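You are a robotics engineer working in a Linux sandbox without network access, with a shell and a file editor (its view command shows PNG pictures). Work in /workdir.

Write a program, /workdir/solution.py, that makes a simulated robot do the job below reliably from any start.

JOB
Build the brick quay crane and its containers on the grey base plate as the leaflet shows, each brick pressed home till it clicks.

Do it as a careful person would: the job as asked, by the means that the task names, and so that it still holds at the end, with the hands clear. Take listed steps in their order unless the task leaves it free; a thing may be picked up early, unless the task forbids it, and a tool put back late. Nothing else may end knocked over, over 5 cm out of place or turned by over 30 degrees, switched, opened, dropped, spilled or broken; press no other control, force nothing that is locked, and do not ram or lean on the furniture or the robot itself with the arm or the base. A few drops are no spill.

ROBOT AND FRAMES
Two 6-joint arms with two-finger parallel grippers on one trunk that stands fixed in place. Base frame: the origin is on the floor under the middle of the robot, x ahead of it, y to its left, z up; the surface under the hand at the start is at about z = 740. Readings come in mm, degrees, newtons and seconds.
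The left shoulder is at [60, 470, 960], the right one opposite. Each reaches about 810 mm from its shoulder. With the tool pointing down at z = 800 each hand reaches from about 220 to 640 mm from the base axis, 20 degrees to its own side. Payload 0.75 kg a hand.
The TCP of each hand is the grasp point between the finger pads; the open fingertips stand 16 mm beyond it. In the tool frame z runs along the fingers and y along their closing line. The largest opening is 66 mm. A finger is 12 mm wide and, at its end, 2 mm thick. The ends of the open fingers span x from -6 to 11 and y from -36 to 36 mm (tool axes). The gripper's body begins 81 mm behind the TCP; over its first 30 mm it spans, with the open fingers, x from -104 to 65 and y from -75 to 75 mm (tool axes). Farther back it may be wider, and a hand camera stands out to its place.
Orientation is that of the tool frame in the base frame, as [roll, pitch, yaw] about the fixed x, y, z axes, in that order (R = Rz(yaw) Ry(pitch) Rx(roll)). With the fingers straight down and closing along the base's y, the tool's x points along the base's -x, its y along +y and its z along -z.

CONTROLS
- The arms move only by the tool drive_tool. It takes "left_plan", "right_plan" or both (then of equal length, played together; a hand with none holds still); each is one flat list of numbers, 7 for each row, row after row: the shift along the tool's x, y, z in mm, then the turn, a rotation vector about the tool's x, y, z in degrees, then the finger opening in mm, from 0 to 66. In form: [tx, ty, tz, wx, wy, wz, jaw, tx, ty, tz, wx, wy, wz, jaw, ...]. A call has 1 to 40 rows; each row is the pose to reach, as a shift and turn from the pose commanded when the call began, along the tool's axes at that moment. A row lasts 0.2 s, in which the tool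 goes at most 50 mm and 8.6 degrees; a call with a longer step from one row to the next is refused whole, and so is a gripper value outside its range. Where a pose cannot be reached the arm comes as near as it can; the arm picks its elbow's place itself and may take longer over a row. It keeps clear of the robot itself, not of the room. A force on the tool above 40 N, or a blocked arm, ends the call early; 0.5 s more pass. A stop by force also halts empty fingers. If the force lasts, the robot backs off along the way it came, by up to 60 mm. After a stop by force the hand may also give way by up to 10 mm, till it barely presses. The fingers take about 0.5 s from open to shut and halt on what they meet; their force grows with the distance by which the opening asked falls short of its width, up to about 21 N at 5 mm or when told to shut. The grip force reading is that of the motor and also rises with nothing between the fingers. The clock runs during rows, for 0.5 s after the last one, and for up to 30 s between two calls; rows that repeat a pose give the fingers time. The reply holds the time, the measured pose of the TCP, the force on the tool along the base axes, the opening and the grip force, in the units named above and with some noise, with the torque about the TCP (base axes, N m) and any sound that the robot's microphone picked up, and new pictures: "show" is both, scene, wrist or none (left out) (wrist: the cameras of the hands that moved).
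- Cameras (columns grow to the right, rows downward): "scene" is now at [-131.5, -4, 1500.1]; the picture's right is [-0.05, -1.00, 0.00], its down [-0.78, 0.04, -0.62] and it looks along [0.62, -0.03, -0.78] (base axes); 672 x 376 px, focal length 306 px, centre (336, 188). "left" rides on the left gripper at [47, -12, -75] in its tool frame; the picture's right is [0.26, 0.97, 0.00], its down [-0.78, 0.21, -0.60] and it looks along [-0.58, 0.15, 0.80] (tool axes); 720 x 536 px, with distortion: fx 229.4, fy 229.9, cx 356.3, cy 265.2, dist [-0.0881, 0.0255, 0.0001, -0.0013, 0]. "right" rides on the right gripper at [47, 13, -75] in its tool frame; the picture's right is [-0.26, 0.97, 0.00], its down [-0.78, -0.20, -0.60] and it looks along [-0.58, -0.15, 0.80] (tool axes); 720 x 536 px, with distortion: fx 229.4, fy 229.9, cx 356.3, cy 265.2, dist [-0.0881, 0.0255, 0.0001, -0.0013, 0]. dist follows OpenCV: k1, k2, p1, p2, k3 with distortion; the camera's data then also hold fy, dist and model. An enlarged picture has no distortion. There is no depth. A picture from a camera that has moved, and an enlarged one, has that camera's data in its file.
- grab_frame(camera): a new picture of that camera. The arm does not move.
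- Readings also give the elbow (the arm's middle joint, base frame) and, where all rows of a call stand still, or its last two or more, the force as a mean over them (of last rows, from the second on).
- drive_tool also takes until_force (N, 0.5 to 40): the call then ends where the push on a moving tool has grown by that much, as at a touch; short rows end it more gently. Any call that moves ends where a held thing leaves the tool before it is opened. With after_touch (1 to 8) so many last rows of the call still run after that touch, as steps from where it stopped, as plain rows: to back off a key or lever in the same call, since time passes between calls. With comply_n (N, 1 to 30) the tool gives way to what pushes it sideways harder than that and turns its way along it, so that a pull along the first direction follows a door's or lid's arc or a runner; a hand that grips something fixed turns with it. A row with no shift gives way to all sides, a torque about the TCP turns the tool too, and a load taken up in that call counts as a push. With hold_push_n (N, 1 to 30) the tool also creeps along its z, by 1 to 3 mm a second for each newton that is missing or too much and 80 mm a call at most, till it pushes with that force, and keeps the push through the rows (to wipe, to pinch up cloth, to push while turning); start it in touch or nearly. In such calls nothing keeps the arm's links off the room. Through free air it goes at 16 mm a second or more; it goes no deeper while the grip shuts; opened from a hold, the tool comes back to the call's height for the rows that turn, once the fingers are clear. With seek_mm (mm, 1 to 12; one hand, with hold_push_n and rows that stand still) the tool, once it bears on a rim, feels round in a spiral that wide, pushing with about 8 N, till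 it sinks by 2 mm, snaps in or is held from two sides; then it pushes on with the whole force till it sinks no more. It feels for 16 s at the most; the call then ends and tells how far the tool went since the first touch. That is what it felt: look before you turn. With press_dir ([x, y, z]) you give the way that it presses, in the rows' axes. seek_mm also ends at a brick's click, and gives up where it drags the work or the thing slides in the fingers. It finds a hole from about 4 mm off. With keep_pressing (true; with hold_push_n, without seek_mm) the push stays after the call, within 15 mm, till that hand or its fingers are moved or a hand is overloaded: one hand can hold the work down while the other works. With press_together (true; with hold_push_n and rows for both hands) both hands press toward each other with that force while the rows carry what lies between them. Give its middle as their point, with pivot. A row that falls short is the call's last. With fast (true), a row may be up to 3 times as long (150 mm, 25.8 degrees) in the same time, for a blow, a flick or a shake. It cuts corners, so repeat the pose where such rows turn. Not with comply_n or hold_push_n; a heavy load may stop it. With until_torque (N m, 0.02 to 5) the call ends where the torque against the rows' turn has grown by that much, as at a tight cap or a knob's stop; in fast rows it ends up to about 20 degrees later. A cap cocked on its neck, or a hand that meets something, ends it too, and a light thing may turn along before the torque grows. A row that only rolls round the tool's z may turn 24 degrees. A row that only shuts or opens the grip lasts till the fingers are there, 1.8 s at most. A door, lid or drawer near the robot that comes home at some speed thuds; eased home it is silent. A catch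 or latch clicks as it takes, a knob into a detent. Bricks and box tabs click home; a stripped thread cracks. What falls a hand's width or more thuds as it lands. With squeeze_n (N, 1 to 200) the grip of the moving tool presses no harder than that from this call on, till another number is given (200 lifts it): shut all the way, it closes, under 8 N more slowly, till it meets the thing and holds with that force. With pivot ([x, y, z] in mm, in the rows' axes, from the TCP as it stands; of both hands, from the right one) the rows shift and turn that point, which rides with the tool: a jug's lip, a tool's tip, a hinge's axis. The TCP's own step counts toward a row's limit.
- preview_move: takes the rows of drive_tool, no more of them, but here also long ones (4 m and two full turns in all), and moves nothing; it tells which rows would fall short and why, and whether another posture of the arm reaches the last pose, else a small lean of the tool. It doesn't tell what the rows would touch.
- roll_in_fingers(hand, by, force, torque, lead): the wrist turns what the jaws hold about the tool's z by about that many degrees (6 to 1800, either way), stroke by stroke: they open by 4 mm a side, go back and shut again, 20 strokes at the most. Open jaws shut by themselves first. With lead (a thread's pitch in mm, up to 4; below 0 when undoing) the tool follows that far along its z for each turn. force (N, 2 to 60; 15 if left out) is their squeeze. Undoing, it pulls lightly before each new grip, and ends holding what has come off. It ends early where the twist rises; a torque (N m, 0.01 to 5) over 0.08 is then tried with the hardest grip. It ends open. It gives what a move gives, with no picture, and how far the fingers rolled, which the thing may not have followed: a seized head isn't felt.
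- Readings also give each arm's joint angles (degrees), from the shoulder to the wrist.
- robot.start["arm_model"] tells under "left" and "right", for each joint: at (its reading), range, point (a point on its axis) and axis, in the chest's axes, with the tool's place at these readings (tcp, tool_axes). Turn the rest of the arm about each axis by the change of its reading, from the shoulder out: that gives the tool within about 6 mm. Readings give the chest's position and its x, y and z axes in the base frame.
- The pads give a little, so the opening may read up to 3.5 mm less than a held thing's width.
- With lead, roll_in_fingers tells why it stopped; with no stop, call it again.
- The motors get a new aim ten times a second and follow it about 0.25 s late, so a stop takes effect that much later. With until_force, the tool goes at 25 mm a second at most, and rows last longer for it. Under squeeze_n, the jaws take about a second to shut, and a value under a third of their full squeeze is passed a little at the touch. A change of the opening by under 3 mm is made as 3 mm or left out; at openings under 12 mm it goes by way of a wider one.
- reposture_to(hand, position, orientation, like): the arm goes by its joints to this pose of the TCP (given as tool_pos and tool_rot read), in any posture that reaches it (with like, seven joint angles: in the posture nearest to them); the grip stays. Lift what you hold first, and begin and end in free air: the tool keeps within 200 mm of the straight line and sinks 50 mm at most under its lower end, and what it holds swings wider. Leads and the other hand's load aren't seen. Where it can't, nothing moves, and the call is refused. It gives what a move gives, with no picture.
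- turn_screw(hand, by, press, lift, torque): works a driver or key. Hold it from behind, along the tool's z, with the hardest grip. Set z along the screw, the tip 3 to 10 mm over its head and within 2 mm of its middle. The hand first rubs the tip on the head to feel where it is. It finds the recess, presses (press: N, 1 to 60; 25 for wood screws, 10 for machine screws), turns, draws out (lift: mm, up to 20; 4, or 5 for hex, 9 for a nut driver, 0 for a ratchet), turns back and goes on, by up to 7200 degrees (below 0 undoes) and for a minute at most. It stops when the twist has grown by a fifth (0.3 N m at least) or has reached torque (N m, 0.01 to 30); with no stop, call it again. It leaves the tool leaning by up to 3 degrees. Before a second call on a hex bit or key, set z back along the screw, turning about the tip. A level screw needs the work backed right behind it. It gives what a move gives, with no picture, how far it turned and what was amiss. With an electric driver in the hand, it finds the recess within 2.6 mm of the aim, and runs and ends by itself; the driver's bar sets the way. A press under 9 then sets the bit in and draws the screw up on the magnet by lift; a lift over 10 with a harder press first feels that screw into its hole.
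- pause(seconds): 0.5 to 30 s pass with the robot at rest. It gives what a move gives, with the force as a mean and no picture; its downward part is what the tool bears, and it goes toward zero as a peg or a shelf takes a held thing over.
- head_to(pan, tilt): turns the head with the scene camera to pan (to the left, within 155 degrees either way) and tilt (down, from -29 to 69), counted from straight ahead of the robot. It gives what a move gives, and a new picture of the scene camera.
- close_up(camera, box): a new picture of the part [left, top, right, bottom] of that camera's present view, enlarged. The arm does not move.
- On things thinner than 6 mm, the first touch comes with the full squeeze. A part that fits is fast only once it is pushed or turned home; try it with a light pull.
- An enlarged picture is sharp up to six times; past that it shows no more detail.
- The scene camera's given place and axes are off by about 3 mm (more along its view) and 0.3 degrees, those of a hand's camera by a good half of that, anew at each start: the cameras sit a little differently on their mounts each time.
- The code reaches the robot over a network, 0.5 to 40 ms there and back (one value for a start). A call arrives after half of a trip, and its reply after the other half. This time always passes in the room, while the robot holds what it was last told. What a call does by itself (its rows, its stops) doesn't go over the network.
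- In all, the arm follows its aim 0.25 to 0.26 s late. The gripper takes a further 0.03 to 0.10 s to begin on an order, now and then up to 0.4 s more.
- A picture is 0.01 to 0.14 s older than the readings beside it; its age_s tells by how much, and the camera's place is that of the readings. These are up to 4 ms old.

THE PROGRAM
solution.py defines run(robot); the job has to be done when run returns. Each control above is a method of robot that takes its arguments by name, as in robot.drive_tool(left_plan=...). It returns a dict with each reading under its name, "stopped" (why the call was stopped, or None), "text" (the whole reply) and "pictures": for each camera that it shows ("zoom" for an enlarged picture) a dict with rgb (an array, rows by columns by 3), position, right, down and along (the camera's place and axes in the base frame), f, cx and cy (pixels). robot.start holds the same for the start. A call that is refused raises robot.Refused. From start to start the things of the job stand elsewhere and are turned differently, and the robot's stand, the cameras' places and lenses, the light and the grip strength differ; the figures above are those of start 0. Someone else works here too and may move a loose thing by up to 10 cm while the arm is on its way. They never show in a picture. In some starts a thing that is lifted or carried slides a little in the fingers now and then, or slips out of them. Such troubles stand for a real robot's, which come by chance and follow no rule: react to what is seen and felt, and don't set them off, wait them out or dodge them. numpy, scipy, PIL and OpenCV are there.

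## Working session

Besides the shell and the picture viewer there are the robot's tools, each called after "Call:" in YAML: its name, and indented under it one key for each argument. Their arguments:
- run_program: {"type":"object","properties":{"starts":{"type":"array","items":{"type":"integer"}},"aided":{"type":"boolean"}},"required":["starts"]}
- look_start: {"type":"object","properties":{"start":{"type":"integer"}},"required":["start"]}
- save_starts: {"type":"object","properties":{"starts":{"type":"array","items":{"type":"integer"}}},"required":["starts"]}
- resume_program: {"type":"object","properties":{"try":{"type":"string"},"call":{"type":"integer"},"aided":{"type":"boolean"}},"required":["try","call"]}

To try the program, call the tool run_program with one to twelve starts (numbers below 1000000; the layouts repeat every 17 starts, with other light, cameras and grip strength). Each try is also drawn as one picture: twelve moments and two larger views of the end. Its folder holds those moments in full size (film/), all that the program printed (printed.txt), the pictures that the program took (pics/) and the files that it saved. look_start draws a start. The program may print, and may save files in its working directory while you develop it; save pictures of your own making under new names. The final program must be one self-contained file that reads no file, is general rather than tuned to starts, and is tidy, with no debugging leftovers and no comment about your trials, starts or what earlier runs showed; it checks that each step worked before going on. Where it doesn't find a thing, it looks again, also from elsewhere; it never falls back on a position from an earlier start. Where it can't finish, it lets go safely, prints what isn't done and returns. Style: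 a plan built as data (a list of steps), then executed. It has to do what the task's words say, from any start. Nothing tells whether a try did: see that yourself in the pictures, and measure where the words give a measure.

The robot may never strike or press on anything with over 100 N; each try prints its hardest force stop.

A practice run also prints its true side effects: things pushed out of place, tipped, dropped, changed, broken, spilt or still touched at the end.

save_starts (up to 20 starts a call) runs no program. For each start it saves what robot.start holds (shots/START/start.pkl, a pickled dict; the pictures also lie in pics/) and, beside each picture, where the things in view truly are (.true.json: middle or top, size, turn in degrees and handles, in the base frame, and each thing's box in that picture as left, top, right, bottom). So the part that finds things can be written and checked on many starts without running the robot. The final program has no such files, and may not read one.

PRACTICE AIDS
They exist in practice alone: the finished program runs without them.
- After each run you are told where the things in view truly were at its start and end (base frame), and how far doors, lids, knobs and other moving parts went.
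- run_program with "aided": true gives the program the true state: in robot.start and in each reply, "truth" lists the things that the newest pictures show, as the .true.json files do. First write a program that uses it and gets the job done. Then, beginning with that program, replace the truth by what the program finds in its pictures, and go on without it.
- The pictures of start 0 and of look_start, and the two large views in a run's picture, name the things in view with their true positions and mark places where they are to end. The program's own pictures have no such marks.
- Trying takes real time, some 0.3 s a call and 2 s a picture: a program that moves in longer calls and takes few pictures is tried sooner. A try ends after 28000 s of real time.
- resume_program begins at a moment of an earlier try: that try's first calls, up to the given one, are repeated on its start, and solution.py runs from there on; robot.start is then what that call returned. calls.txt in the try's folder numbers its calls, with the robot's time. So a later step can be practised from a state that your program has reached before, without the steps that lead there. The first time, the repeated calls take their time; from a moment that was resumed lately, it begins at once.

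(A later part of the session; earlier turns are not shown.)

View /tmp/a.png

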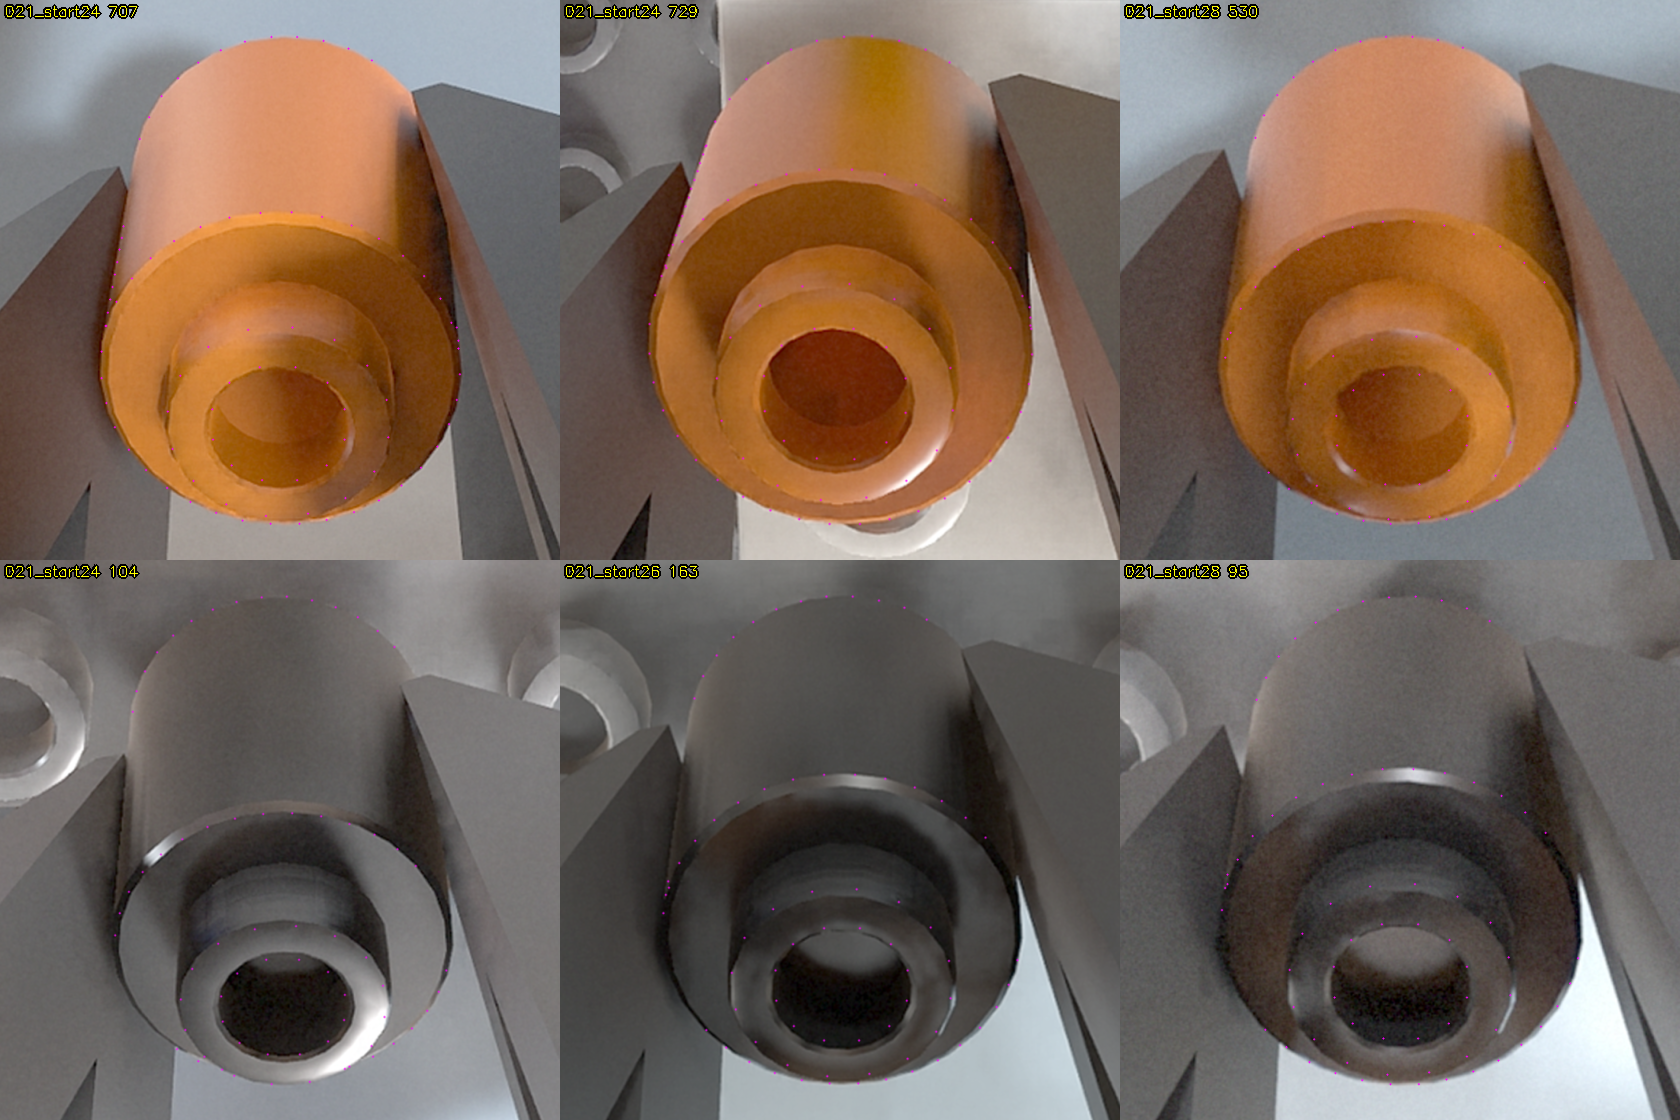

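```bash
cd /workdir && wc -l src/*.py && cat src/00_head.py src/10_geometry.py
```

```text
   72 src/00_head.py
  226 src/10_geometry.py
  172 src/20_fit.py
  262 src/30_survey.py
  242 src/40_arm.py
  177 src/50_hand.py
  204 src/60_planner.py
  362 src/70_builder.py
 1717 total
"""Builds the brick quay crane of the leaflet on the grey base plate.

The head camera finds the base plate and the loose parts.  Either hand builds; a part that it cannot take well is
first moved to a better place on the table.  The hand's camera measures the held part against the studs below it,
by fitting edge models to enlarged pictures, so the arm's own errors drop out.  A part counts as built when it has
clicked.  Units are mm, degrees and newtons; a pose is a 4 x 4 matrix.
"""
from collections import namedtuple
from contextlib import suppress
from functools import cached_property, lru_cache
from itertools import combinations, product

import cv2
import numpy as np
from scipy.optimize import linear_sum_assignment
from scipy.spatial import ConvexHull
from scipy.spatial.transform import Rotation

# ---------------------------------------------------------------------------------------------- the plan

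PITCH, BRICK, PLATE = 16.0, 19.2, 6.4
PLAY = 0.25                                     # a body is this much smaller than its cells, on each side
STUD_HEIGHT, STUD_RADIUS, BORE_RADIUS = 4.0, 4.62, 2.85
SLOPE_LIP = 3.4

Kind = namedtuple("Kind", "colour form length width height")
KINDS = {
    "base plate": Kind("grey", "box", 12, 6, PLATE),
    "red 2x4": Kind("red", "box", 4, 2, BRICK),
    "blue 2x4": Kind("blue", "box", 4, 2, BRICK),
    "green 2x4": Kind("green", "box", 4, 2, BRICK),
    "white 2x3": Kind("white", "box", 3, 2, BRICK),
    "black 2x2": Kind("black", "box", 2, 2, BRICK),
    "yellow 2x2": Kind("yellow", "box", 2, 2, BRICK),
    "blue 2x2": Kind("blue", "box", 2, 2, BRICK),
    "red 2x2": Kind("red", "box", 2, 2, BRICK),
    "clear 2x2": Kind("clear", "box", 2, 2, BRICK),
    "yellow beam": Kind("yellow", "box", 10, 2, PLATE),
    "white roof": Kind("white", "box", 2, 2, PLATE),
    "blue slope": Kind("blue", "slope", 2, 2, BRICK),
    "black drum": Kind("black", "round", 2, 2, BRICK),
    "black bollard": Kind("black", "round", 1, 1, BRICK),
    "orange lamp": Kind("orange", "round", 1, 1, BRICK),
}

# Columns count from the left and rows from the front of the leaflet's view from above; both name a part's
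# first stud.  The level is the height of its foot over the base plate's face.
Step = namedtuple("Step", "panel kind column row level")
BEAM_TOP = 3 * BRICK + PLATE
PLAN = [
    Step(2, "red 2x4", 1, 0, 0),
    Step(2, "blue 2x4", 7, 0, 0),
    Step(2, "black bollard", 11, 4, 0),
    Step(3, "black 2x2", 1, 4, 0),
    Step(3, "black 2x2", 7, 4, 0),
    Step(4, "green 2x4", 2, 0, BRICK),
    Step(4, "white 2x3", 7, 0, BRICK),
    Step(5, "yellow 2x2", 1, 4, BRICK),
    Step(5, "yellow 2x2", 7, 4, BRICK),
    Step(6, "yellow 2x2", 1, 4, 2 * BRICK),
    Step(6, "yellow 2x2", 7, 4, 2 * BRICK),
    Step(7, "yellow beam", 1, 4, 3 * BRICK),
    Step(8, "blue 2x2", 1, 4, BEAM_TOP),
    Step(8, "red 2x2", 4, 4, BEAM_TOP),
    Step(8, "clear 2x2", 7, 4, BEAM_TOP),
    Step(9, "white roof", 7, 4, BEAM_TOP + BRICK),
    Step(9, "blue slope", 1, 4, BEAM_TOP + BRICK),
    Step(10, "black drum", 4, 4, BEAM_TOP + BRICK),
    Step(10, "orange lamp", 7, 4, BEAM_TOP + BRICK + PLATE),
]


# ---------------------------------------------------------------------------------------------- poses

def pose(position=(0, 0, 0), rotation=np.eye(3)):
    matrix = np.eye(4)
    matrix[:3, :3], matrix[:3, 3] = rotation, position
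    return matrix


def turn(x=0.0, y=0.0, z=0.0):
    """The rotation matrix of a rotation vector."""
    return Rotation.from_rotvec([x, y, z], degrees=True).as_matrix()


def rotvec(matrix):
    return Rotation.from_matrix(matrix[:3, :3]).as_rotvec(degrees=True)


def inverse(matrix):
    rotation = matrix[:3, :3].T
    return pose(-rotation @ matrix[:3, 3], rotation)


def apply(matrix, points):
    return np.asarray(points, float) @ matrix[:3, :3].T + matrix[:3, 3]


def raised(matrix, height):
    return pose([0, 0, height]) @ matrix


def offset_of(matrix):
    """A pose as six numbers: its shift and its rotation vector."""
    return np.r_[matrix[:3, 3], rotvec(matrix)]


def offset(x=0.0, y=0.0, z=0.0, rx=0.0, ry=0.0, rz=0.0):
    return pose([x, y, z], turn(rx, ry, rz))


def yaw_of(matrix):
    return np.degrees(np.arctan2(matrix[1, 0], matrix[0, 0]))


def tilt_of(matrix):
    return np.degrees(np.arccos(np.clip(matrix[2, 2], -1, 1)))


def norm(vectors):
    return np.linalg.norm(vectors, axis=-1)


def ring(count):
    """Level unit vectors, evenly round."""
    angles = np.arange(count) * 2 * np.pi / count
    return np.c_[np.cos(angles), np.sin(angles), np.zeros(count)]


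# ---------------------------------------------------------------------------------------------- shapes

UP = np.array([0.0, 0.0, 1.0])


class Shape:
    """A rigid body made of convex blocks and upright cylinders, with points along its edges.

    A row of `edges` holds a point, the edge's direction there and, on a stud's rim, the normal of the wall.
    """

    def __init__(self):
        self.blocks, self.cylinders, self.barrels, self.hulls = [], [], [], []
        self.edges = np.zeros((0, 9))

    @property
    def length(self):
        return np.ptp(self.hulls[0][:, 0])

    def add_edge(self, points, directions, walls=(0, 0, 0)):
        columns = np.broadcast_arrays(points, directions, walls)
        self.edges = np.vstack([self.edges, np.hstack(columns)])

    def add_block(self, corners):
        corners = np.array(corners, float)
        faces = np.unique(ConvexHull(corners).equations.round(6), axis=0)
        self.blocks.append(faces)
        self.hulls.append(corners)
        on_face = np.abs(corners @ faces[:, :3].T + faces[:, 3]) < 1e-3
        for i, j in combinations(range(len(corners)), 2):
            if (on_face[i] & on_face[j]).sum() == 2:
                span = corners[j] - corners[i]
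                shares = np.linspace(0, 1, int(norm(span) / 1.6) + 2)[1:-1, None]
                self.add_edge(corners[i] + shares * span, span / norm(span))

    def add_barrel(self, foot, radius, height):
        self.cylinders.append([*foot, radius, height])
        self.barrels.append((foot, radius, height))
        out = ring(int(radius * 5))
        self.hulls.append(np.vstack([foot + radius * out, foot + radius * out + height * UP]))
        for level in (0, height):
            self.add_edge(foot + radius * out + level * UP, np.cross(UP, out))

    def add_stud(self, foot):
        self.cylinders.append([*foot, STUD_RADIUS, STUD_HEIGHT])
        for radius, count, side in ((STUD_RADIUS, 16, 1), (BORE_RADIUS, 12, -1)):
            out = ring(count)
            self.add_edge(foot + radius * out + STUD_HEIGHT * UP, np.cross(UP, out), side * out)

    def add_part(self, name, foot):
        kind = KINDS[name]
        x, y = half_size(name) - PLAY
        if kind.form == "round":
            self.add_barrel(foot, x, kind.height)
        else:
            section = [(-x, 0), (x, 0), (x, kind.height)]
            section += [(0, kind.height), (-x, SLOPE_LIP)] if kind.form == "slope" else [(-x, kind.height)]
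            self.add_block([foot + (along, across, up) for along, up in section for across in (-y, y)])
        for column, row in product(range(kind.form == "slope", kind.length), range(kind.width)):
            self.add_stud(foot + np.r_[(np.array([column, row]) + 0.5) * PITCH - half_size(name), kind.height])

    def edges_from(self, eye):
        """The edges, together with the outlines that round bodies show to this eye."""
        rows = [self.edges]
        for foot, radius, height in self.barrels:
            towards = (eye - foot) * (1, 1, 0)
            angle = np.degrees(np.arccos(min(1.0, radius / norm(towards))))
            for side, level in product((-1, 1), np.arange(1, height - 0.5, 1.2)):
                point = foot + turn(z=side * angle) @ towards * radius / norm(towards) + level * UP
                rows.append([np.r_[point, UP, 0, 0, 0]])
        return np.vstack(rows)

    def hides(self, eye, points, margin=-0.02):
        """Which of the points the body, grown by the margin, hides from the eye."""
        rays = points - eye
        hidden = np.zeros(len(points), bool)
        for faces in self.blocks:
            rate = rays @ faces[:, :3].T + 1e-12
            crossing = (margin - faces[:, :3] @ eye - faces[:, 3]) / rate
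            enters, leaves = np.where(rate < 0, crossing, 0).max(1), np.where(rate > 0, crossing, 1).min(1)
            hidden |= enters < leaves
        if self.cylinders:
            x, y, z, radius, height = np.array(self.cylinders, np.float32).T
            offset, flat = np.array([x - eye[0], y - eye[1]], np.float32), rays[:, :2].astype(np.float32)
            square = (flat ** 2).sum(1, keepdims=True) + 1e-6
            nearest = flat @ offset / square
            spread = nearest ** 2 - ((offset ** 2).sum(0) - (radius + margin) ** 2) / square
            ray, hit = np.nonzero(spread > 0)
            nearest, spread = nearest[ray, hit], np.sqrt(spread[ray, hit])
            levels = (np.array([z[hit] - margin, z[hit] + height[hit] + margin]) - eye[2]) / (rays[ray, 2] + 1e-9)
            enters, leaves = np.maximum(nearest - spread, levels.min(0)), np.minimum(nearest + spread, levels.max(0))
            hidden[ray[enters < np.minimum(leaves, 1)]] = True
        return hidden


def half_size(name):
    return np.array([KINDS[name].length, KINDS[name].width]) * PITCH / 2


def symmetry(name):
    """The least turn about the upright that leaves a part looking the same; any will do for a round single stud."""
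    kind = KINDS[name]
    return 360 if kind.form == "slope" else 180 if kind.length > kind.width else 90 if kind.length > 1 else 15


def seat_of(step):
    """Where the middle of a step's foot belongs, in the frame of the base plate's foot."""
    corner = np.array([step.column, step.row]) * PITCH - half_size("base plate")
    return np.r_[corner + half_size(step.kind), PLATE + step.level]


def cells_of(step):
    kind = KINDS[step.kind]
    return set(product(range(step.column, step.column + kind.length), range(step.row, step.row + kind.width)))


def studs_under(step):
    """The studs that hold a step's part, in the frame of its foot."""
    below = [cells_of(other) for other in PLAN if abs(other.level + KINDS[other.kind].height - step.level) < 0.1]
    cells = np.array(sorted(cells_of(step) & set().union(*below) if below else cells_of(step)))
    return np.c_[(cells - (step.column, step.row) + 0.5) * PITCH - half_size(step.kind), np.zeros(len(cells))]


@lru_cache(maxsize=None)
def shape_of(name, built=()):
    """A part with its foot at the origin; the base plate comes with the steps that are built on it."""
    shape = Shape()
    shape.add_part(name, np.zeros(3))
    for step in built:
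        shape.add_part(step.kind, seat_of(step))
    return shape


# Cuts through a finger, in the tool frame: z, least x, greatest x, thickness.
FINGER_CUTS = ((16, -1.9, 8.25, 1.5), (-14, -12.7, 13.5, 17.3), (-31, -18.8, 16.5, 27), (-52, -26, 30, 27),
               (-70, -22, 25, 25))
PAD_X, TIP_Z = 3.1, 16.0
RECESS = 0.103                                  # how steeply a finger's inner face draws back from its tip
TIP = np.array([PAD_X, 0.0, TIP_Z])
BODY_POINTS = np.array([
    *product((-22, 18), np.linspace(-76, 76, 7), (-72, -96)),               # the fingers' rail
    *product((-38, 0, 30), (-30, 0, 30), (-92, -145, -200)),                # the motor and the wrist
    *product((-110, -85, -60), (-26, 0, 26), (-93, -133)),                  # the bracket
    *product((38, 68), (-28, 0, 28), (-67, -92)),                           # the camera
])


@lru_cache(maxsize=None)
def finger_shape(gap, cuts=FINGER_CUTS):
    """The two fingers in the tool frame."""
    shape = Shape()
    for side, pair in product((-1, 1), zip(cuts, cuts[1:])):
        shape.add_block([(x, side * (gap / 2 + y), z) for z, *xs, thick in pair for x in xs
                         for y in (RECESS * (TIP_Z - z), thick)])
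    shape.edges = shape.edges[shape.edges[:, 2] > cuts[-1][0] + 1]
    return shape


@lru_cache(maxsize=None)
def hand_points(gap, margin):
    """Points on the fingers and the gripper's body, grown sideways by the margin."""
    points = []
    for z in (16, 11, 5, -2, -14, -31, -52):
        low, high, thick = (np.interp(z, *np.array(FINGER_CUTS)[::-1, [0, k]].T) for k in (1, 2, 3))
        points += [(x, side * (gap / 2 + y), z) for x in (low - margin, PAD_X, high + margin)
                   for side in (-1, 1) for y in (0, thick + margin)]
    return np.vstack([points, BODY_POINTS + 1.5 * margin * np.sign(BODY_POINTS) * (1, 1, 0)])
```

```bash
cd /workdir && cat src/20_fit.py src/30_survey.py
```

```text
# ---------------------------------------------------------------------------------------------- edge fitting

TONES = np.array([[0.3, 0.59, 0.11], [0.4, -0.335, -0.065], [-0.135, -0.265, 0.4]])     # brightness and two tints
FOUND = 0.42                                    # a fit's least score for a thing that is there


class Picture:
    """An undistorted picture and the pose that its camera was read at."""

    def __init__(self, data):
        self.f, self.centre = data["f"], np.array([data["cx"], data["cy"]])
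        axes = Rotation.from_matrix(np.transpose([data["right"], data["down"], data["along"]]))
        self.pose = pose(data["position"], axes.as_matrix())
        self.rgb = np.ascontiguousarray(data["rgb"], np.uint8)
        if data.get("dist") is not None:
            lens = np.array([[self.f, 0, data["cx"]], [0, data["fy"], data["cy"]], [0, 0, 1]])
            plain = np.array([[self.f, 0, data["cx"]], [0, self.f, data["cy"]], [0, 0, 1]])
            self.rgb = cv2.undistort(self.rgb, lens, np.array(data["dist"], float), None, plain)
        self.size = np.array(self.rgb.shape[1::-1])
        self.tone = cv2.transform(cv2.GaussianBlur(self.rgb.astype(np.float32), (0, 0), 0.7), TONES)
        self.level = cv2.GaussianBlur(self.tone[..., 0], (0, 0), 4) + 25

    def project(self, points):
        """Pixels of points that are given in the camera's frame."""
        return points[..., :2] / np.maximum(points[..., 2:], 1.0) * self.f + self.centre

    def shows(self, pixels, border=3):
        return ((pixels >= border) & (pixels <= self.size - 1 - border)).all(-1)

    @cached_property
    def edge_maps(self):
        """For eight directions, at half size: how surely an edge runs across that direction near each pixel."""
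        across, down = (cv2.Sobel(self.tone, -1, *order) / (8 * self.level[..., None]) for order in ((1, 0), (0, 1)))
        xx, xy, yy = (across ** 2).sum(2), (across * down).sum(2), (down ** 2).sum(2)
        maps = []
        for x, y, _ in ring(16)[:8]:
            power = np.maximum((x * x - y * y) * (xx - yy) + 4 * x * y * xy, 0)
            sure = cv2.dilate((power / (xx + yy + 0.025 ** 2)).astype(np.float32) ** 2, np.ones((3, 3)))
            maps.append(cv2.GaussianBlur(sure, (0, 0), 1.0)[::2, ::2])
        return np.array(maps)


def sample(image, pixels):
    """The image's values at a two-dimensional array of pixels."""
    return cv2.remap(image, pixels.astype(np.float32), None, cv2.INTER_LINEAR, borderMode=cv2.BORDER_REPLICATE)


def visible_edges(picture, shape, seen_at, screens=()):
    """The edge points that the picture shows.  All poses, those of the (shape, pose) screens too, are the camera's."""
    eye = inverse(seen_at)[:3, 3]
    edges = shape.edges_from(eye)
    points = apply(seen_at, edges[:, :3])
    keep = picture.shows(picture.project(points), 5) & (points[:, 2] > 10)
    for screen, at in screens:
        keep[keep] = ~screen.hides(inverse(at)[:3, 3], apply(inverse(at), points[keep]), margin=1.0)
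    edges = edges[keep]
    return edges[~shape.hides(eye, edges[:, :3])]


def edge_profiles(picture, edges, seen_at, reach):
    """Each edge point's pixel and normal, and the picture's contrast along that normal, in half pixels."""
    points = apply(seen_at, edges[:, :3])
    pixels = picture.project(points)
    along = picture.project(points + 0.1 * edges[:, 3:6] @ seen_at[:3, :3].T) - pixels
    along /= norm(along)[:, None] + 1e-9
    normals = along[:, ::-1] * (-1, 1)
    offsets = np.arange(-reach - 1, reach + 1.25, 0.5)
    line = pixels[:, None] + offsets[:, None] * normals[:, None]
    tones = sum(sample(picture.tone, line + aside * along[:, None]) for aside in (-1.2, 0, 1.2)) / 3
    change = (tones[:, 2:] - tones[:, :-2]) / sample(picture.level, pixels[:, None])[..., None]
    contrast = norm(change)
    # A stud's wall is darker than its top, so there the contrast has a sign.
    walls = edges[:, 6:] @ seen_at[:3, :3].T
    faces_us = (walls * points).sum(1) < 0
    sign = np.sign(((picture.project(points + 0.1 * walls) - pixels) * normals).sum(1))
    contrast[faces_us] = np.maximum(-sign[:, None] * change[..., 0], 0)[faces_us]
    return pixels, normals, offsets[1:-1], contrast


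def edge_peaks(offsets, contrast):
    """Where each profile has its peaks, and how much each counts (0 where there is none)."""
    before, here, after = contrast[:, :-2], contrast[:, 1:-1], contrast[:, 2:]
    places = offsets[1:-1] + 0.25 * np.clip((after - before) / np.maximum(2 * here - before - after, 1e-6), -1, 1)
    return places, np.where((here >= before) & (here > after), here ** 2 / (here ** 2 + 0.025 ** 2), 0)


class Fit(namedtuple("Fit", "pose score count doubt", defaults=[None])):
    @property
    def worth(self):
        """For choosing among fits that show more or less of a thing."""
        return (self.score - 0.3) * self.count


def fit_shape(picture, shape, guess, screens=(), widths=(4, 2.5, 1.5, 1), slack=(20, 20, 20, 10, 10, 10)):
    """Moves the shape, from a guess in the camera's frame, until its edges lie on those of the picture.

    The widths are those of the search, in pixels, round by round.  The slack tells how far the guess may be off,
    along and about the shape's own axes.  The score is the share of the visible edge that was found.
    """
    seen_at, moved, score, edges = guess, np.zeros(6), 0.0, ()
    stiffness = 1 / np.square(slack)
    for width in widths:
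        edges = visible_edges(picture, shape, seen_at, screens)
        if len(edges) < 20:
            return Fit(seen_at, 0.0, len(edges))
        pixels, normals, offsets, contrast = edge_profiles(picture, edges, seen_at, np.ceil(2.2 * width))
        places, worth = edge_peaks(offsets, contrast)
        rows = np.arange(len(edges))
        for spread in width * np.array([1, 1, 0.85, 0.7, 0.6]):
            points = apply(seen_at, edges[:, :3])
            misses = places - ((picture.project(points) - pixels) * normals).sum(1)[:, None]
            weights = worth * np.exp(-0.5 * (misses / spread) ** 2)
            best = weights.argmax(1)
            miss, weight = misses[rows, best], weights[rows, best]
            pull = np.c_[normals, -(normals * points[:, :2]).sum(1) / points[:, 2]] * picture.f / points[:, 2:]
            pull = pull @ seen_at[:3, :3]
            slopes = np.c_[pull, np.radians(np.cross(edges[:, :3], pull))]
            weighted = slopes.T * weight / (2 * spread) ** 2
            doubt = np.linalg.inv(weighted @ slopes + np.diag(stiffness))
            step = doubt @ (weighted @ miss - stiffness * moved)
            seen_at, moved, score = seen_at @ pose(step[:3], turn(*step[3:])), moved + step, weight.mean()
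    return Fit(seen_at, score, len(edges), doubt)


def edge_template(picture, shape, guess, screens):
    """A few hundred of the visible edge points, in the camera's frame, and the edge map that each belongs to."""
    edges = visible_edges(picture, shape, guess, screens)
    edges = edges[::len(edges) // 400 * 2 + 1]
    points = apply(guess, edges[:, :3])
    along = picture.project(points + 0.1 * edges[:, 3:6] @ guess[:3, :3].T) - picture.project(points)
    return points, np.round(np.arctan2(along[:, 0], -along[:, 1]) * 8 / np.pi).astype(int) % 8


def best_peaks(scores, keep):
    peaks = np.argwhere(scores == cv2.dilate(scores, np.ones((7, 7))))
    return peaks[np.argsort(-scores[tuple(peaks.T)])[:keep]]


def search_far(picture, shape, guesses, reach, keep):
    """Slides each guess over the picture by up to `reach` pixels; gives the best places as fits."""
    half = int(reach / 2) + 1
    maps = np.pad(picture.edge_maps, ((0, 0), (half, half + 1), (half, half + 1)))
    windows = np.lib.stride_tricks.sliding_window_view(maps, (2 * half + 1,) * 2, axis=(1, 2))
    found = []
    for guess in guesses:
        points, directions = edge_template(picture, shape, guess, ())
        if len(points) >= 20:
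            columns, rows = np.round(picture.project(points) / 2).astype(int).T
            scores = windows[directions, rows, columns].mean(0)
            for peak in best_peaks(scores, keep):
                shift = (peak[::-1] - half) * 2 * np.median(points[:, 2]) / picture.f
                found.append(Fit(pose([*shift, 0]) @ guess, scores[tuple(peak)], len(points)))
    return sorted(found, key=lambda fit: -fit.score)[:keep]


def search_near(picture, shape, guesses, reach, screens, keep, axes=(0, 1)):
    """Slides each guess along two of its own axes by up to `reach` mm, in true perspective."""
    step = max(2.5 * guesses[0][2, 3] / picture.f, reach / 25)
    steps = np.arange(-(reach // step), reach // step + 1) * step
    shifts = np.float32(np.stack(np.meshgrid(steps, steps), -1) @ np.eye(3)[list(axes)])
    maps, found = np.pad(picture.edge_maps, ((0, 0), (1, 1), (1, 1)), constant_values=0.25), []
    for guess in guesses:
        points, directions = edge_template(picture, shape, guess, screens)
        if len(points) >= 20:
            pixels = picture.project(np.float32(points) + np.float32(shifts @ guess[:3, :3].T)[:, :, None])
            cells = np.clip(np.int32(pixels / 2 + 1.5), 0, np.array(maps.shape[:0:-1]) - 1)
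            scores = maps[directions, cells[..., 1], cells[..., 0]].mean(-1)
            for peak in map(tuple, best_peaks(scores, keep)):
                found.append(Fit(guess @ pose(shifts[peak]), scores[peak], len(points)))
    return sorted(found, key=lambda fit: -fit.score)[:keep]


# ---------------------------------------------------------------------------------------------- finding the parts

TABLE = 740.0
SURVEY_FOCUS = 1300.0

# Colours are told by how they differ from the table's: the logarithms of green, red / green and blue / green.
COLOURS = {
    "table": (0, 0, 0), "shade": (-0.5, 0.05, -0.02), "grey": (-0.2, 0.1, -0.06), "white": (0.2, 0.13, -0.12),
    "black": (-1.25, 0.07, -0.04), "clear": (-1.13, 0, 0.28), "blue": (-0.75, -0.27, 0.5),
    "green": (-0.4, -0.7, -0.6), "red": (-1.1, 1.2, -0.12), "orange": (-0.65, 0.85, -0.75), "yellow": (-0.25, 0.44, -1.1),
}
FAMILIES = [("grey", "white"), ("black", "clear", "blue"), ("green",), ("red", "orange", "yellow")]


def stitch(wide, tiles):
    """One large picture from close-ups of a wide one, each brought to the wide one's exposure."""
    size = (wide.size * (2.92, 1.95)).astype(int)
    rgb = np.zeros((size[1], size[0], 3), np.uint8)

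    def laid_out(picture, image):
        scale = SURVEY_FOCUS / picture.f
        return cv2.warpAffine(image, np.c_[np.eye(2) * scale, size / 2 - scale * picture.centre], tuple(size))

    reference = laid_out(wide, wide.rgb)
    for tile in tiles:
        inside = laid_out(tile, np.full(tile.rgb.shape[:2], 255, np.uint8)) == 255
        values = laid_out(tile, tile.rgb)[inside]
        gain = np.median((reference[inside][::20] + 1.0) / (values[::20] + 1.0), axis=0)
        rgb[inside] = np.clip(values * gain, 0, 255)
    right, down, along, position = wide.pose[:3].T
    return Picture(dict(rgb=rgb, f=SURVEY_FOCUS, cx=size[0] / 2, cy=size[1] / 2,
                        right=right, down=down, along=along, position=position))


def disc(radius):
    return cv2.getStructuringElement(cv2.MORPH_ELLIPSE, (2 * radius + 1,) * 2)


def largest_patch(mask):
    _, patches, sizes, _ = cv2.connectedComponentsWithStats(np.uint8(mask), connectivity=4)
    return patches == 1 + sizes[1:, cv2.CC_STAT_AREA].argmax()


def colour_distance(shades, colour):
    return norm((shades - np.float32(COLOURS[colour])) * np.float32((0.5, 1, 1)))


def on_level(camera, directions, height):
    """Where rays of a camera, given in its own frame, meet a level plane."""
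    directions = directions @ camera[:3, :3].T
    return camera[:3, 3] + directions * (height - camera[2, 3]) / directions[..., 2:]


def standing(matrix, height=TABLE):
    """The nearest pose that is upright at this height."""
    return offset(*matrix[:2, 3], height, rz=yaw_of(matrix))


def looks_as_large(name, area, leeway):
    length, width = 2 * half_size(name)
    return 0.5 / leeway < area / (0.8 * length * width + 0.35 * (length + width) * KINDS[name].height) < 2 * leeway


Part = namedtuple("Part", "name pose")


class Survey:
    """The head's view of the table: where it is bare, and what lies on it."""

    def __init__(self, picture):
        self.picture = picture
        smooth = cv2.GaussianBlur(picture.tone, (0, 0), 1.0)
        change = np.hypot(*(norm(cv2.Sobel(smooth, -1, *order)) for order in ((1, 0), (0, 1)))) / (8 * picture.level)
        self.bare = largest_patch(cv2.dilate(change, np.ones((5, 5))) < 0.022)
        self.top = cv2.fillConvexPoly(np.uint8(self.bare), cv2.convexHull(cv2.findNonZero(np.uint8(self.bare))), 1) > 0
        self.open = self.top & ~self.bare       # what lies on the table and is not yet accounted for
        logs = np.log(cv2.GaussianBlur(np.float32(picture.rgb), (0, 0), 1.5) + 10)
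        logs = cv2.transform(logs, np.array([[0, 1, 0], [1, -1, 0], [0, -1, 1.0]]))
        weights = np.float32(self.bare[::8, ::8])
        table = cv2.GaussianBlur(logs[::8, ::8] * weights[..., None], (0, 0), 12)
        table /= cv2.GaussianBlur(weights, (0, 0), 12)[..., None] + 1e-9
        self.shades = logs - cv2.resize(table, tuple(picture.size))
        self.colours = np.argmin([colour_distance(self.shades, colour) for colour in COLOURS], axis=0)
        self.colours[self.bare] = 0
        self.table = self.coloured(["table", "shade"]) & (cv2.distanceTransform(np.uint8(~self.bare), cv2.DIST_L2, 3) < 50)
        self.solid = cv2.morphologyEx(np.uint8((change > 0.045) | ~self.table), cv2.MORPH_CLOSE, disc(7))
        soft = cv2.dilate(change, disc(4)) < 0.06
        self.deep_shade = largest_patch(soft & self.coloured(["table", "shade", "grey", "black"]))
        self.by_table = cv2.dilate(cv2.erode(np.uint8(self.table), disc(2)), disc(11))

    def pixels_of(self, points):
        return self.picture.project(apply(inverse(self.picture.pose), points))

    def surroundings(self, corners, margin=12):
        """The pixels in and round a convex body's outline, as an index, and how far outside it each one lies."""
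        pixels = self.pixels_of(corners)
        low, high = np.clip(np.int32([pixels.min(0) - margin, pixels.max(0) + margin]), 0, self.picture.size - 1)
        rows, columns = np.mgrid[low[1]:high[1] + 1, low[0]:high[0] + 1].reshape(2, -1)
        sides = ConvexHull(pixels).equations
        return (rows, columns), (np.c_[columns, rows] @ sides[:, :2].T + sides[:, 2]).max(1)

    def set_aside(self, shape, at):
        """Leaves a thing that was found out of all further searches."""
        for hull in shape.hulls:
            pixels, outside = self.surroundings(apply(at, np.vstack([hull, hull + STUD_HEIGHT * UP])))
            self.open[pixels] &= outside > 3

    def coloured(self, colours):
        return np.isin(self.colours, [list(COLOURS).index(colour) for colour in colours])

    def lumps(self, radius):
        """Things of any colour, parted at necks that are narrower than a disc of this radius."""
        return cv2.morphologyEx(self.solid * self.open, cv2.MORPH_OPEN, disc(radius)) > 0

    def patches(self, masks):
        """The masks' patches by the table: the ray through each one's middle, and its area in square mm."""
        found = []
        for mask in masks:
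            mask = cv2.morphologyEx(cv2.medianBlur(np.uint8(mask & self.open), 7), cv2.MORPH_OPEN, disc(5))
            for border in cv2.findContours(mask, cv2.RETR_LIST, cv2.CHAIN_APPROX_NONE)[0]:
                moments = cv2.moments(border)
                if moments["m00"] > 100 and self.by_table[border[:, 0, 1], border[:, 0, 0]].mean() > 0.6:
                    middle = np.array([moments["m10"], moments["m01"]]) / moments["m00"]
                    ray = np.r_[(middle - self.picture.centre) / self.picture.f, 1]
                    depth = norm(on_level(self.picture.pose, ray, TABLE) - self.picture.pose[:3, 3]) / norm(ray)
                    area = moments["m00"] * (depth / self.picture.f) ** 2
                    if all(norm(ray - other) * depth > 5 or abs(area / size - 1) > 0.4 for other, size in found):
                        found.append((ray, area))
        return found

    def fit(self, shape, guesses, reach, keep):
        """The best fit of an upright shape on the table near these poses."""
        camera, fits = self.picture.pose, [Fit(guesses[0], 0.0, 0)]
        for found in search_far(self.picture, shape, inverse(camera) @ np.array(guesses), reach, keep):
            at = pose(on_level(camera, found.pose[:3, 3], TABLE), (camera @ found.pose)[:3, :3])
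            fit = fit_shape(self.picture, shape, inverse(camera) @ at, (), (2, 1.2, 1), (20, 20, 0.3, 0.3, 0.3, 10))
            fits.append(fit._replace(pose=standing(camera @ fit.pose)))
        return max(fits, key=lambda fit: fit.score)

    def match(self, name, ray, leeway, built=()):
        kind = KINDS[name]
        foot = on_level(self.picture.pose, ray, TABLE + kind.height / 2) - kind.height / 2 * UP
        guesses = [pose(foot, turn(z=yaw)) for yaw in np.arange(0, 360 if built else symmetry(name), 18 / kind.length)]
        return self.fit(shape_of(name, built), guesses, (6 + 5 * kind.length) * leeway ** 0.5, 2 + kind.length // 2)

    def likeness(self, name, fit):
        """A fit's score, less what speaks against it in the colours within and round its outline."""
        corners = apply(fit.pose, shape_of(name).hulls[0])
        if not self.picture.shows(self.pixels_of(corners)).all():
            return 0.0
        pixels, outside = self.surroundings(corners)
        colour = KINDS[name].colour
        shade = np.median(self.shades[pixels][outside < -1], axis=0)
        excess = colour_distance(shade, colour) - min(colour_distance(shade, kind.colour) for kind in KINDS.values() if kind.colour != 'grey')
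        around = self.colours[pixels][(outside > 5) & (outside < 10)]
        spill, clutter = np.mean(around == list(COLOURS).index(colour)), np.mean(around > 1)
        return fit.score - excess - spill / 2 - max(0.0, clutter - 0.4) - self.bare[pixels][outside < -1].mean()

    def find_plate(self, built):
        """The base plate with these steps built on it."""
        patches = self.patches([self.coloured(FAMILIES[0]), self.lumps(30)])
        leeway = 2 if built else 1
        fits = [self.match("base plate", ray, leeway, built) for ray, area in patches if looks_as_large("base plate", area, leeway)]
        best = max(fits, key=lambda fit: fit.worth, default=None)
        if best is None or best.score < FOUND:
            return None
        self.set_aside(shape_of("base plate", built), best.pose)
        return best.pose

    def find_parts(self, names, leeway=1):
        """Those of the named parts that are seen standing on the table; a second, wider search follows the first."""
        sites = []
        for ray, area in self.patches([*map(self.coloured, FAMILIES), self.lumps(9), self.lumps(17)]):
            fits, site = {}, {}
            for name in set(names):
                if looks_as_large(name, area, leeway):
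                    body = KINDS[name][1:]
                    fit = fits[body] = fits.get(body) or self.match(name, ray, leeway)
                    site[name] = fit._replace(score=self.likeness(name, fit))
            if site:
                sites.append(site)
        places, distinct = [], []
        for site in sorted(sites, key=lambda site: -max(fit.score for fit in site.values())):
            place = max(site.values(), key=lambda fit: fit.score).pose[:3, 3]
            if all(norm(place - other) > 20 for other in places):
                places.append(place)
                distinct.append(site)
        scores = np.array([[site[name].score if name in site else -1 for site in distinct] + [0.3] * len(names)
                           for name in names])
        chosen = linear_sum_assignment(scores, maximize=True)[1]
        found = [Part(name, distinct[k][name].pose) for name, k in zip(names, chosen) if k < len(distinct)]
        for part in found:
            self.set_aside(shape_of(part.name), part.pose)
        missing = [name for name, k in zip(names, chosen) if k >= len(distinct)]
        return found + (self.find_parts(missing, 4) if missing and leeway == 1 else [])

    def hidden_parts(self, names, found, known):
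        """Parts that were known before and are not found now, where something else than the table shows."""
        hidden = []
        for part in known:
            alike = [other for other in found + hidden if other.name == part.name]
            pixels, outside = self.surroundings(apply(part.pose, shape_of(part.name).hulls[0]))
            if (len(alike) < names.count(part.name) and all(norm((other.pose - part.pose)[:3, 3]) > 25 for other in alike)
                    and np.sum(self.table[pixels][outside < 0]) <= 0.6 * np.sum(outside < 0)):
                hidden.append(part)
                self.set_aside(shape_of(part.name), part.pose)
        return hidden

    def ground(self):
        """A map of all else that stands on the table.  One view tells no heights, so things count as steep hills."""
        x, y = np.mgrid[:MAP_SIZE[0], :MAP_SIZE[1]] * CELL + MAP_CORNER[:, None, None]
        pixels = np.float32(self.pixels_of(np.dstack([x, y, np.full_like(x, TABLE)])))
        free = cv2.morphologyEx(np.uint8(self.top & (self.table | self.deep_shade | ~self.open)), cv2.MORPH_CLOSE, disc(4))
        free = largest_patch(cv2.morphologyEx(free, cv2.MORPH_OPEN, disc(6)))
        before = ~np.maximum.accumulate(free[::-1], axis=0)[::-1] & free.any(0)      # below the table's front edge
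        tall = ~np.maximum.accumulate(free, axis=0)                                   # no table shows behind it
        free, before, tall = (cv2.remap(np.uint8(mask), pixels, None, cv2.INTER_NEAREST) for mask in (free, before, tall))
        taken = np.uint8((free + before == 0) & (x > x[free > 0].min()))
        inward = CELL * cv2.distanceTransform(taken, cv2.DIST_L2, 5)
        rims = 65 * cv2.dilate(np.float32((inward > 25) & (tall == 0)), disc(int(28 / CELL)))
        ramps = 2.1 * CELL * np.cumsum(np.maximum.accumulate(cv2.dilate(tall, disc(2)), axis=0), axis=0)
        heights = np.max([np.minimum(2.1 * inward, 200), rims, np.minimum(ramps, 280)], axis=0)
        return Ground(np.float32(heights), free > 0)


CELL, MAP_CORNER, MAP_SIZE = 2.0, np.array([100.0, -850.0]), (450, 850)


class Ground:
    """Heights over the table, cell by cell, and the cells where the table is known to be."""

    def __init__(self, heights, table):
        self.heights, self.table = heights, table

    @staticmethod
    def cells(points):
        cells = np.clip(np.int32((points[..., :2] - MAP_CORNER) / CELL + 0.5), 0, np.array(MAP_SIZE) - 1)
        return cells[..., 0], cells[..., 1]

    def with_parts(self, parts):
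        heights = self.heights.copy()
        for part in sorted(parts, key=lambda part: part.pose[2, 3]):
            corners = apply(part.pose, shape_of(part.name).hulls[0])
            outline = cv2.convexHull(np.int32(np.c_[self.cells(corners)[::-1]]))
            cv2.fillConvexPoly(heights, outline, corners[:, 2].max() + STUD_HEIGHT - TABLE)
        return Ground(heights, self.table)

    def grown(self, margin):
        heights = cv2.dilate(self.heights, disc(int(margin / CELL)))
        return Ground(heights + np.float32(margin), self.table)

    def depth(self, points):
        """How deep each set of points lies in what stands on the table."""
        heights = self.heights[self.cells(points)]
        return norm(np.clip(TABLE + heights - points[..., 2], 0, 40) * (heights > 0))

    @cached_property
    def room(self):
        """The distance from each cell to the nearest that is not bare table."""
        return CELL * cv2.distanceTransform(np.uint8(self.table & (self.heights == 0)), cv2.DIST_L2, 5)
```

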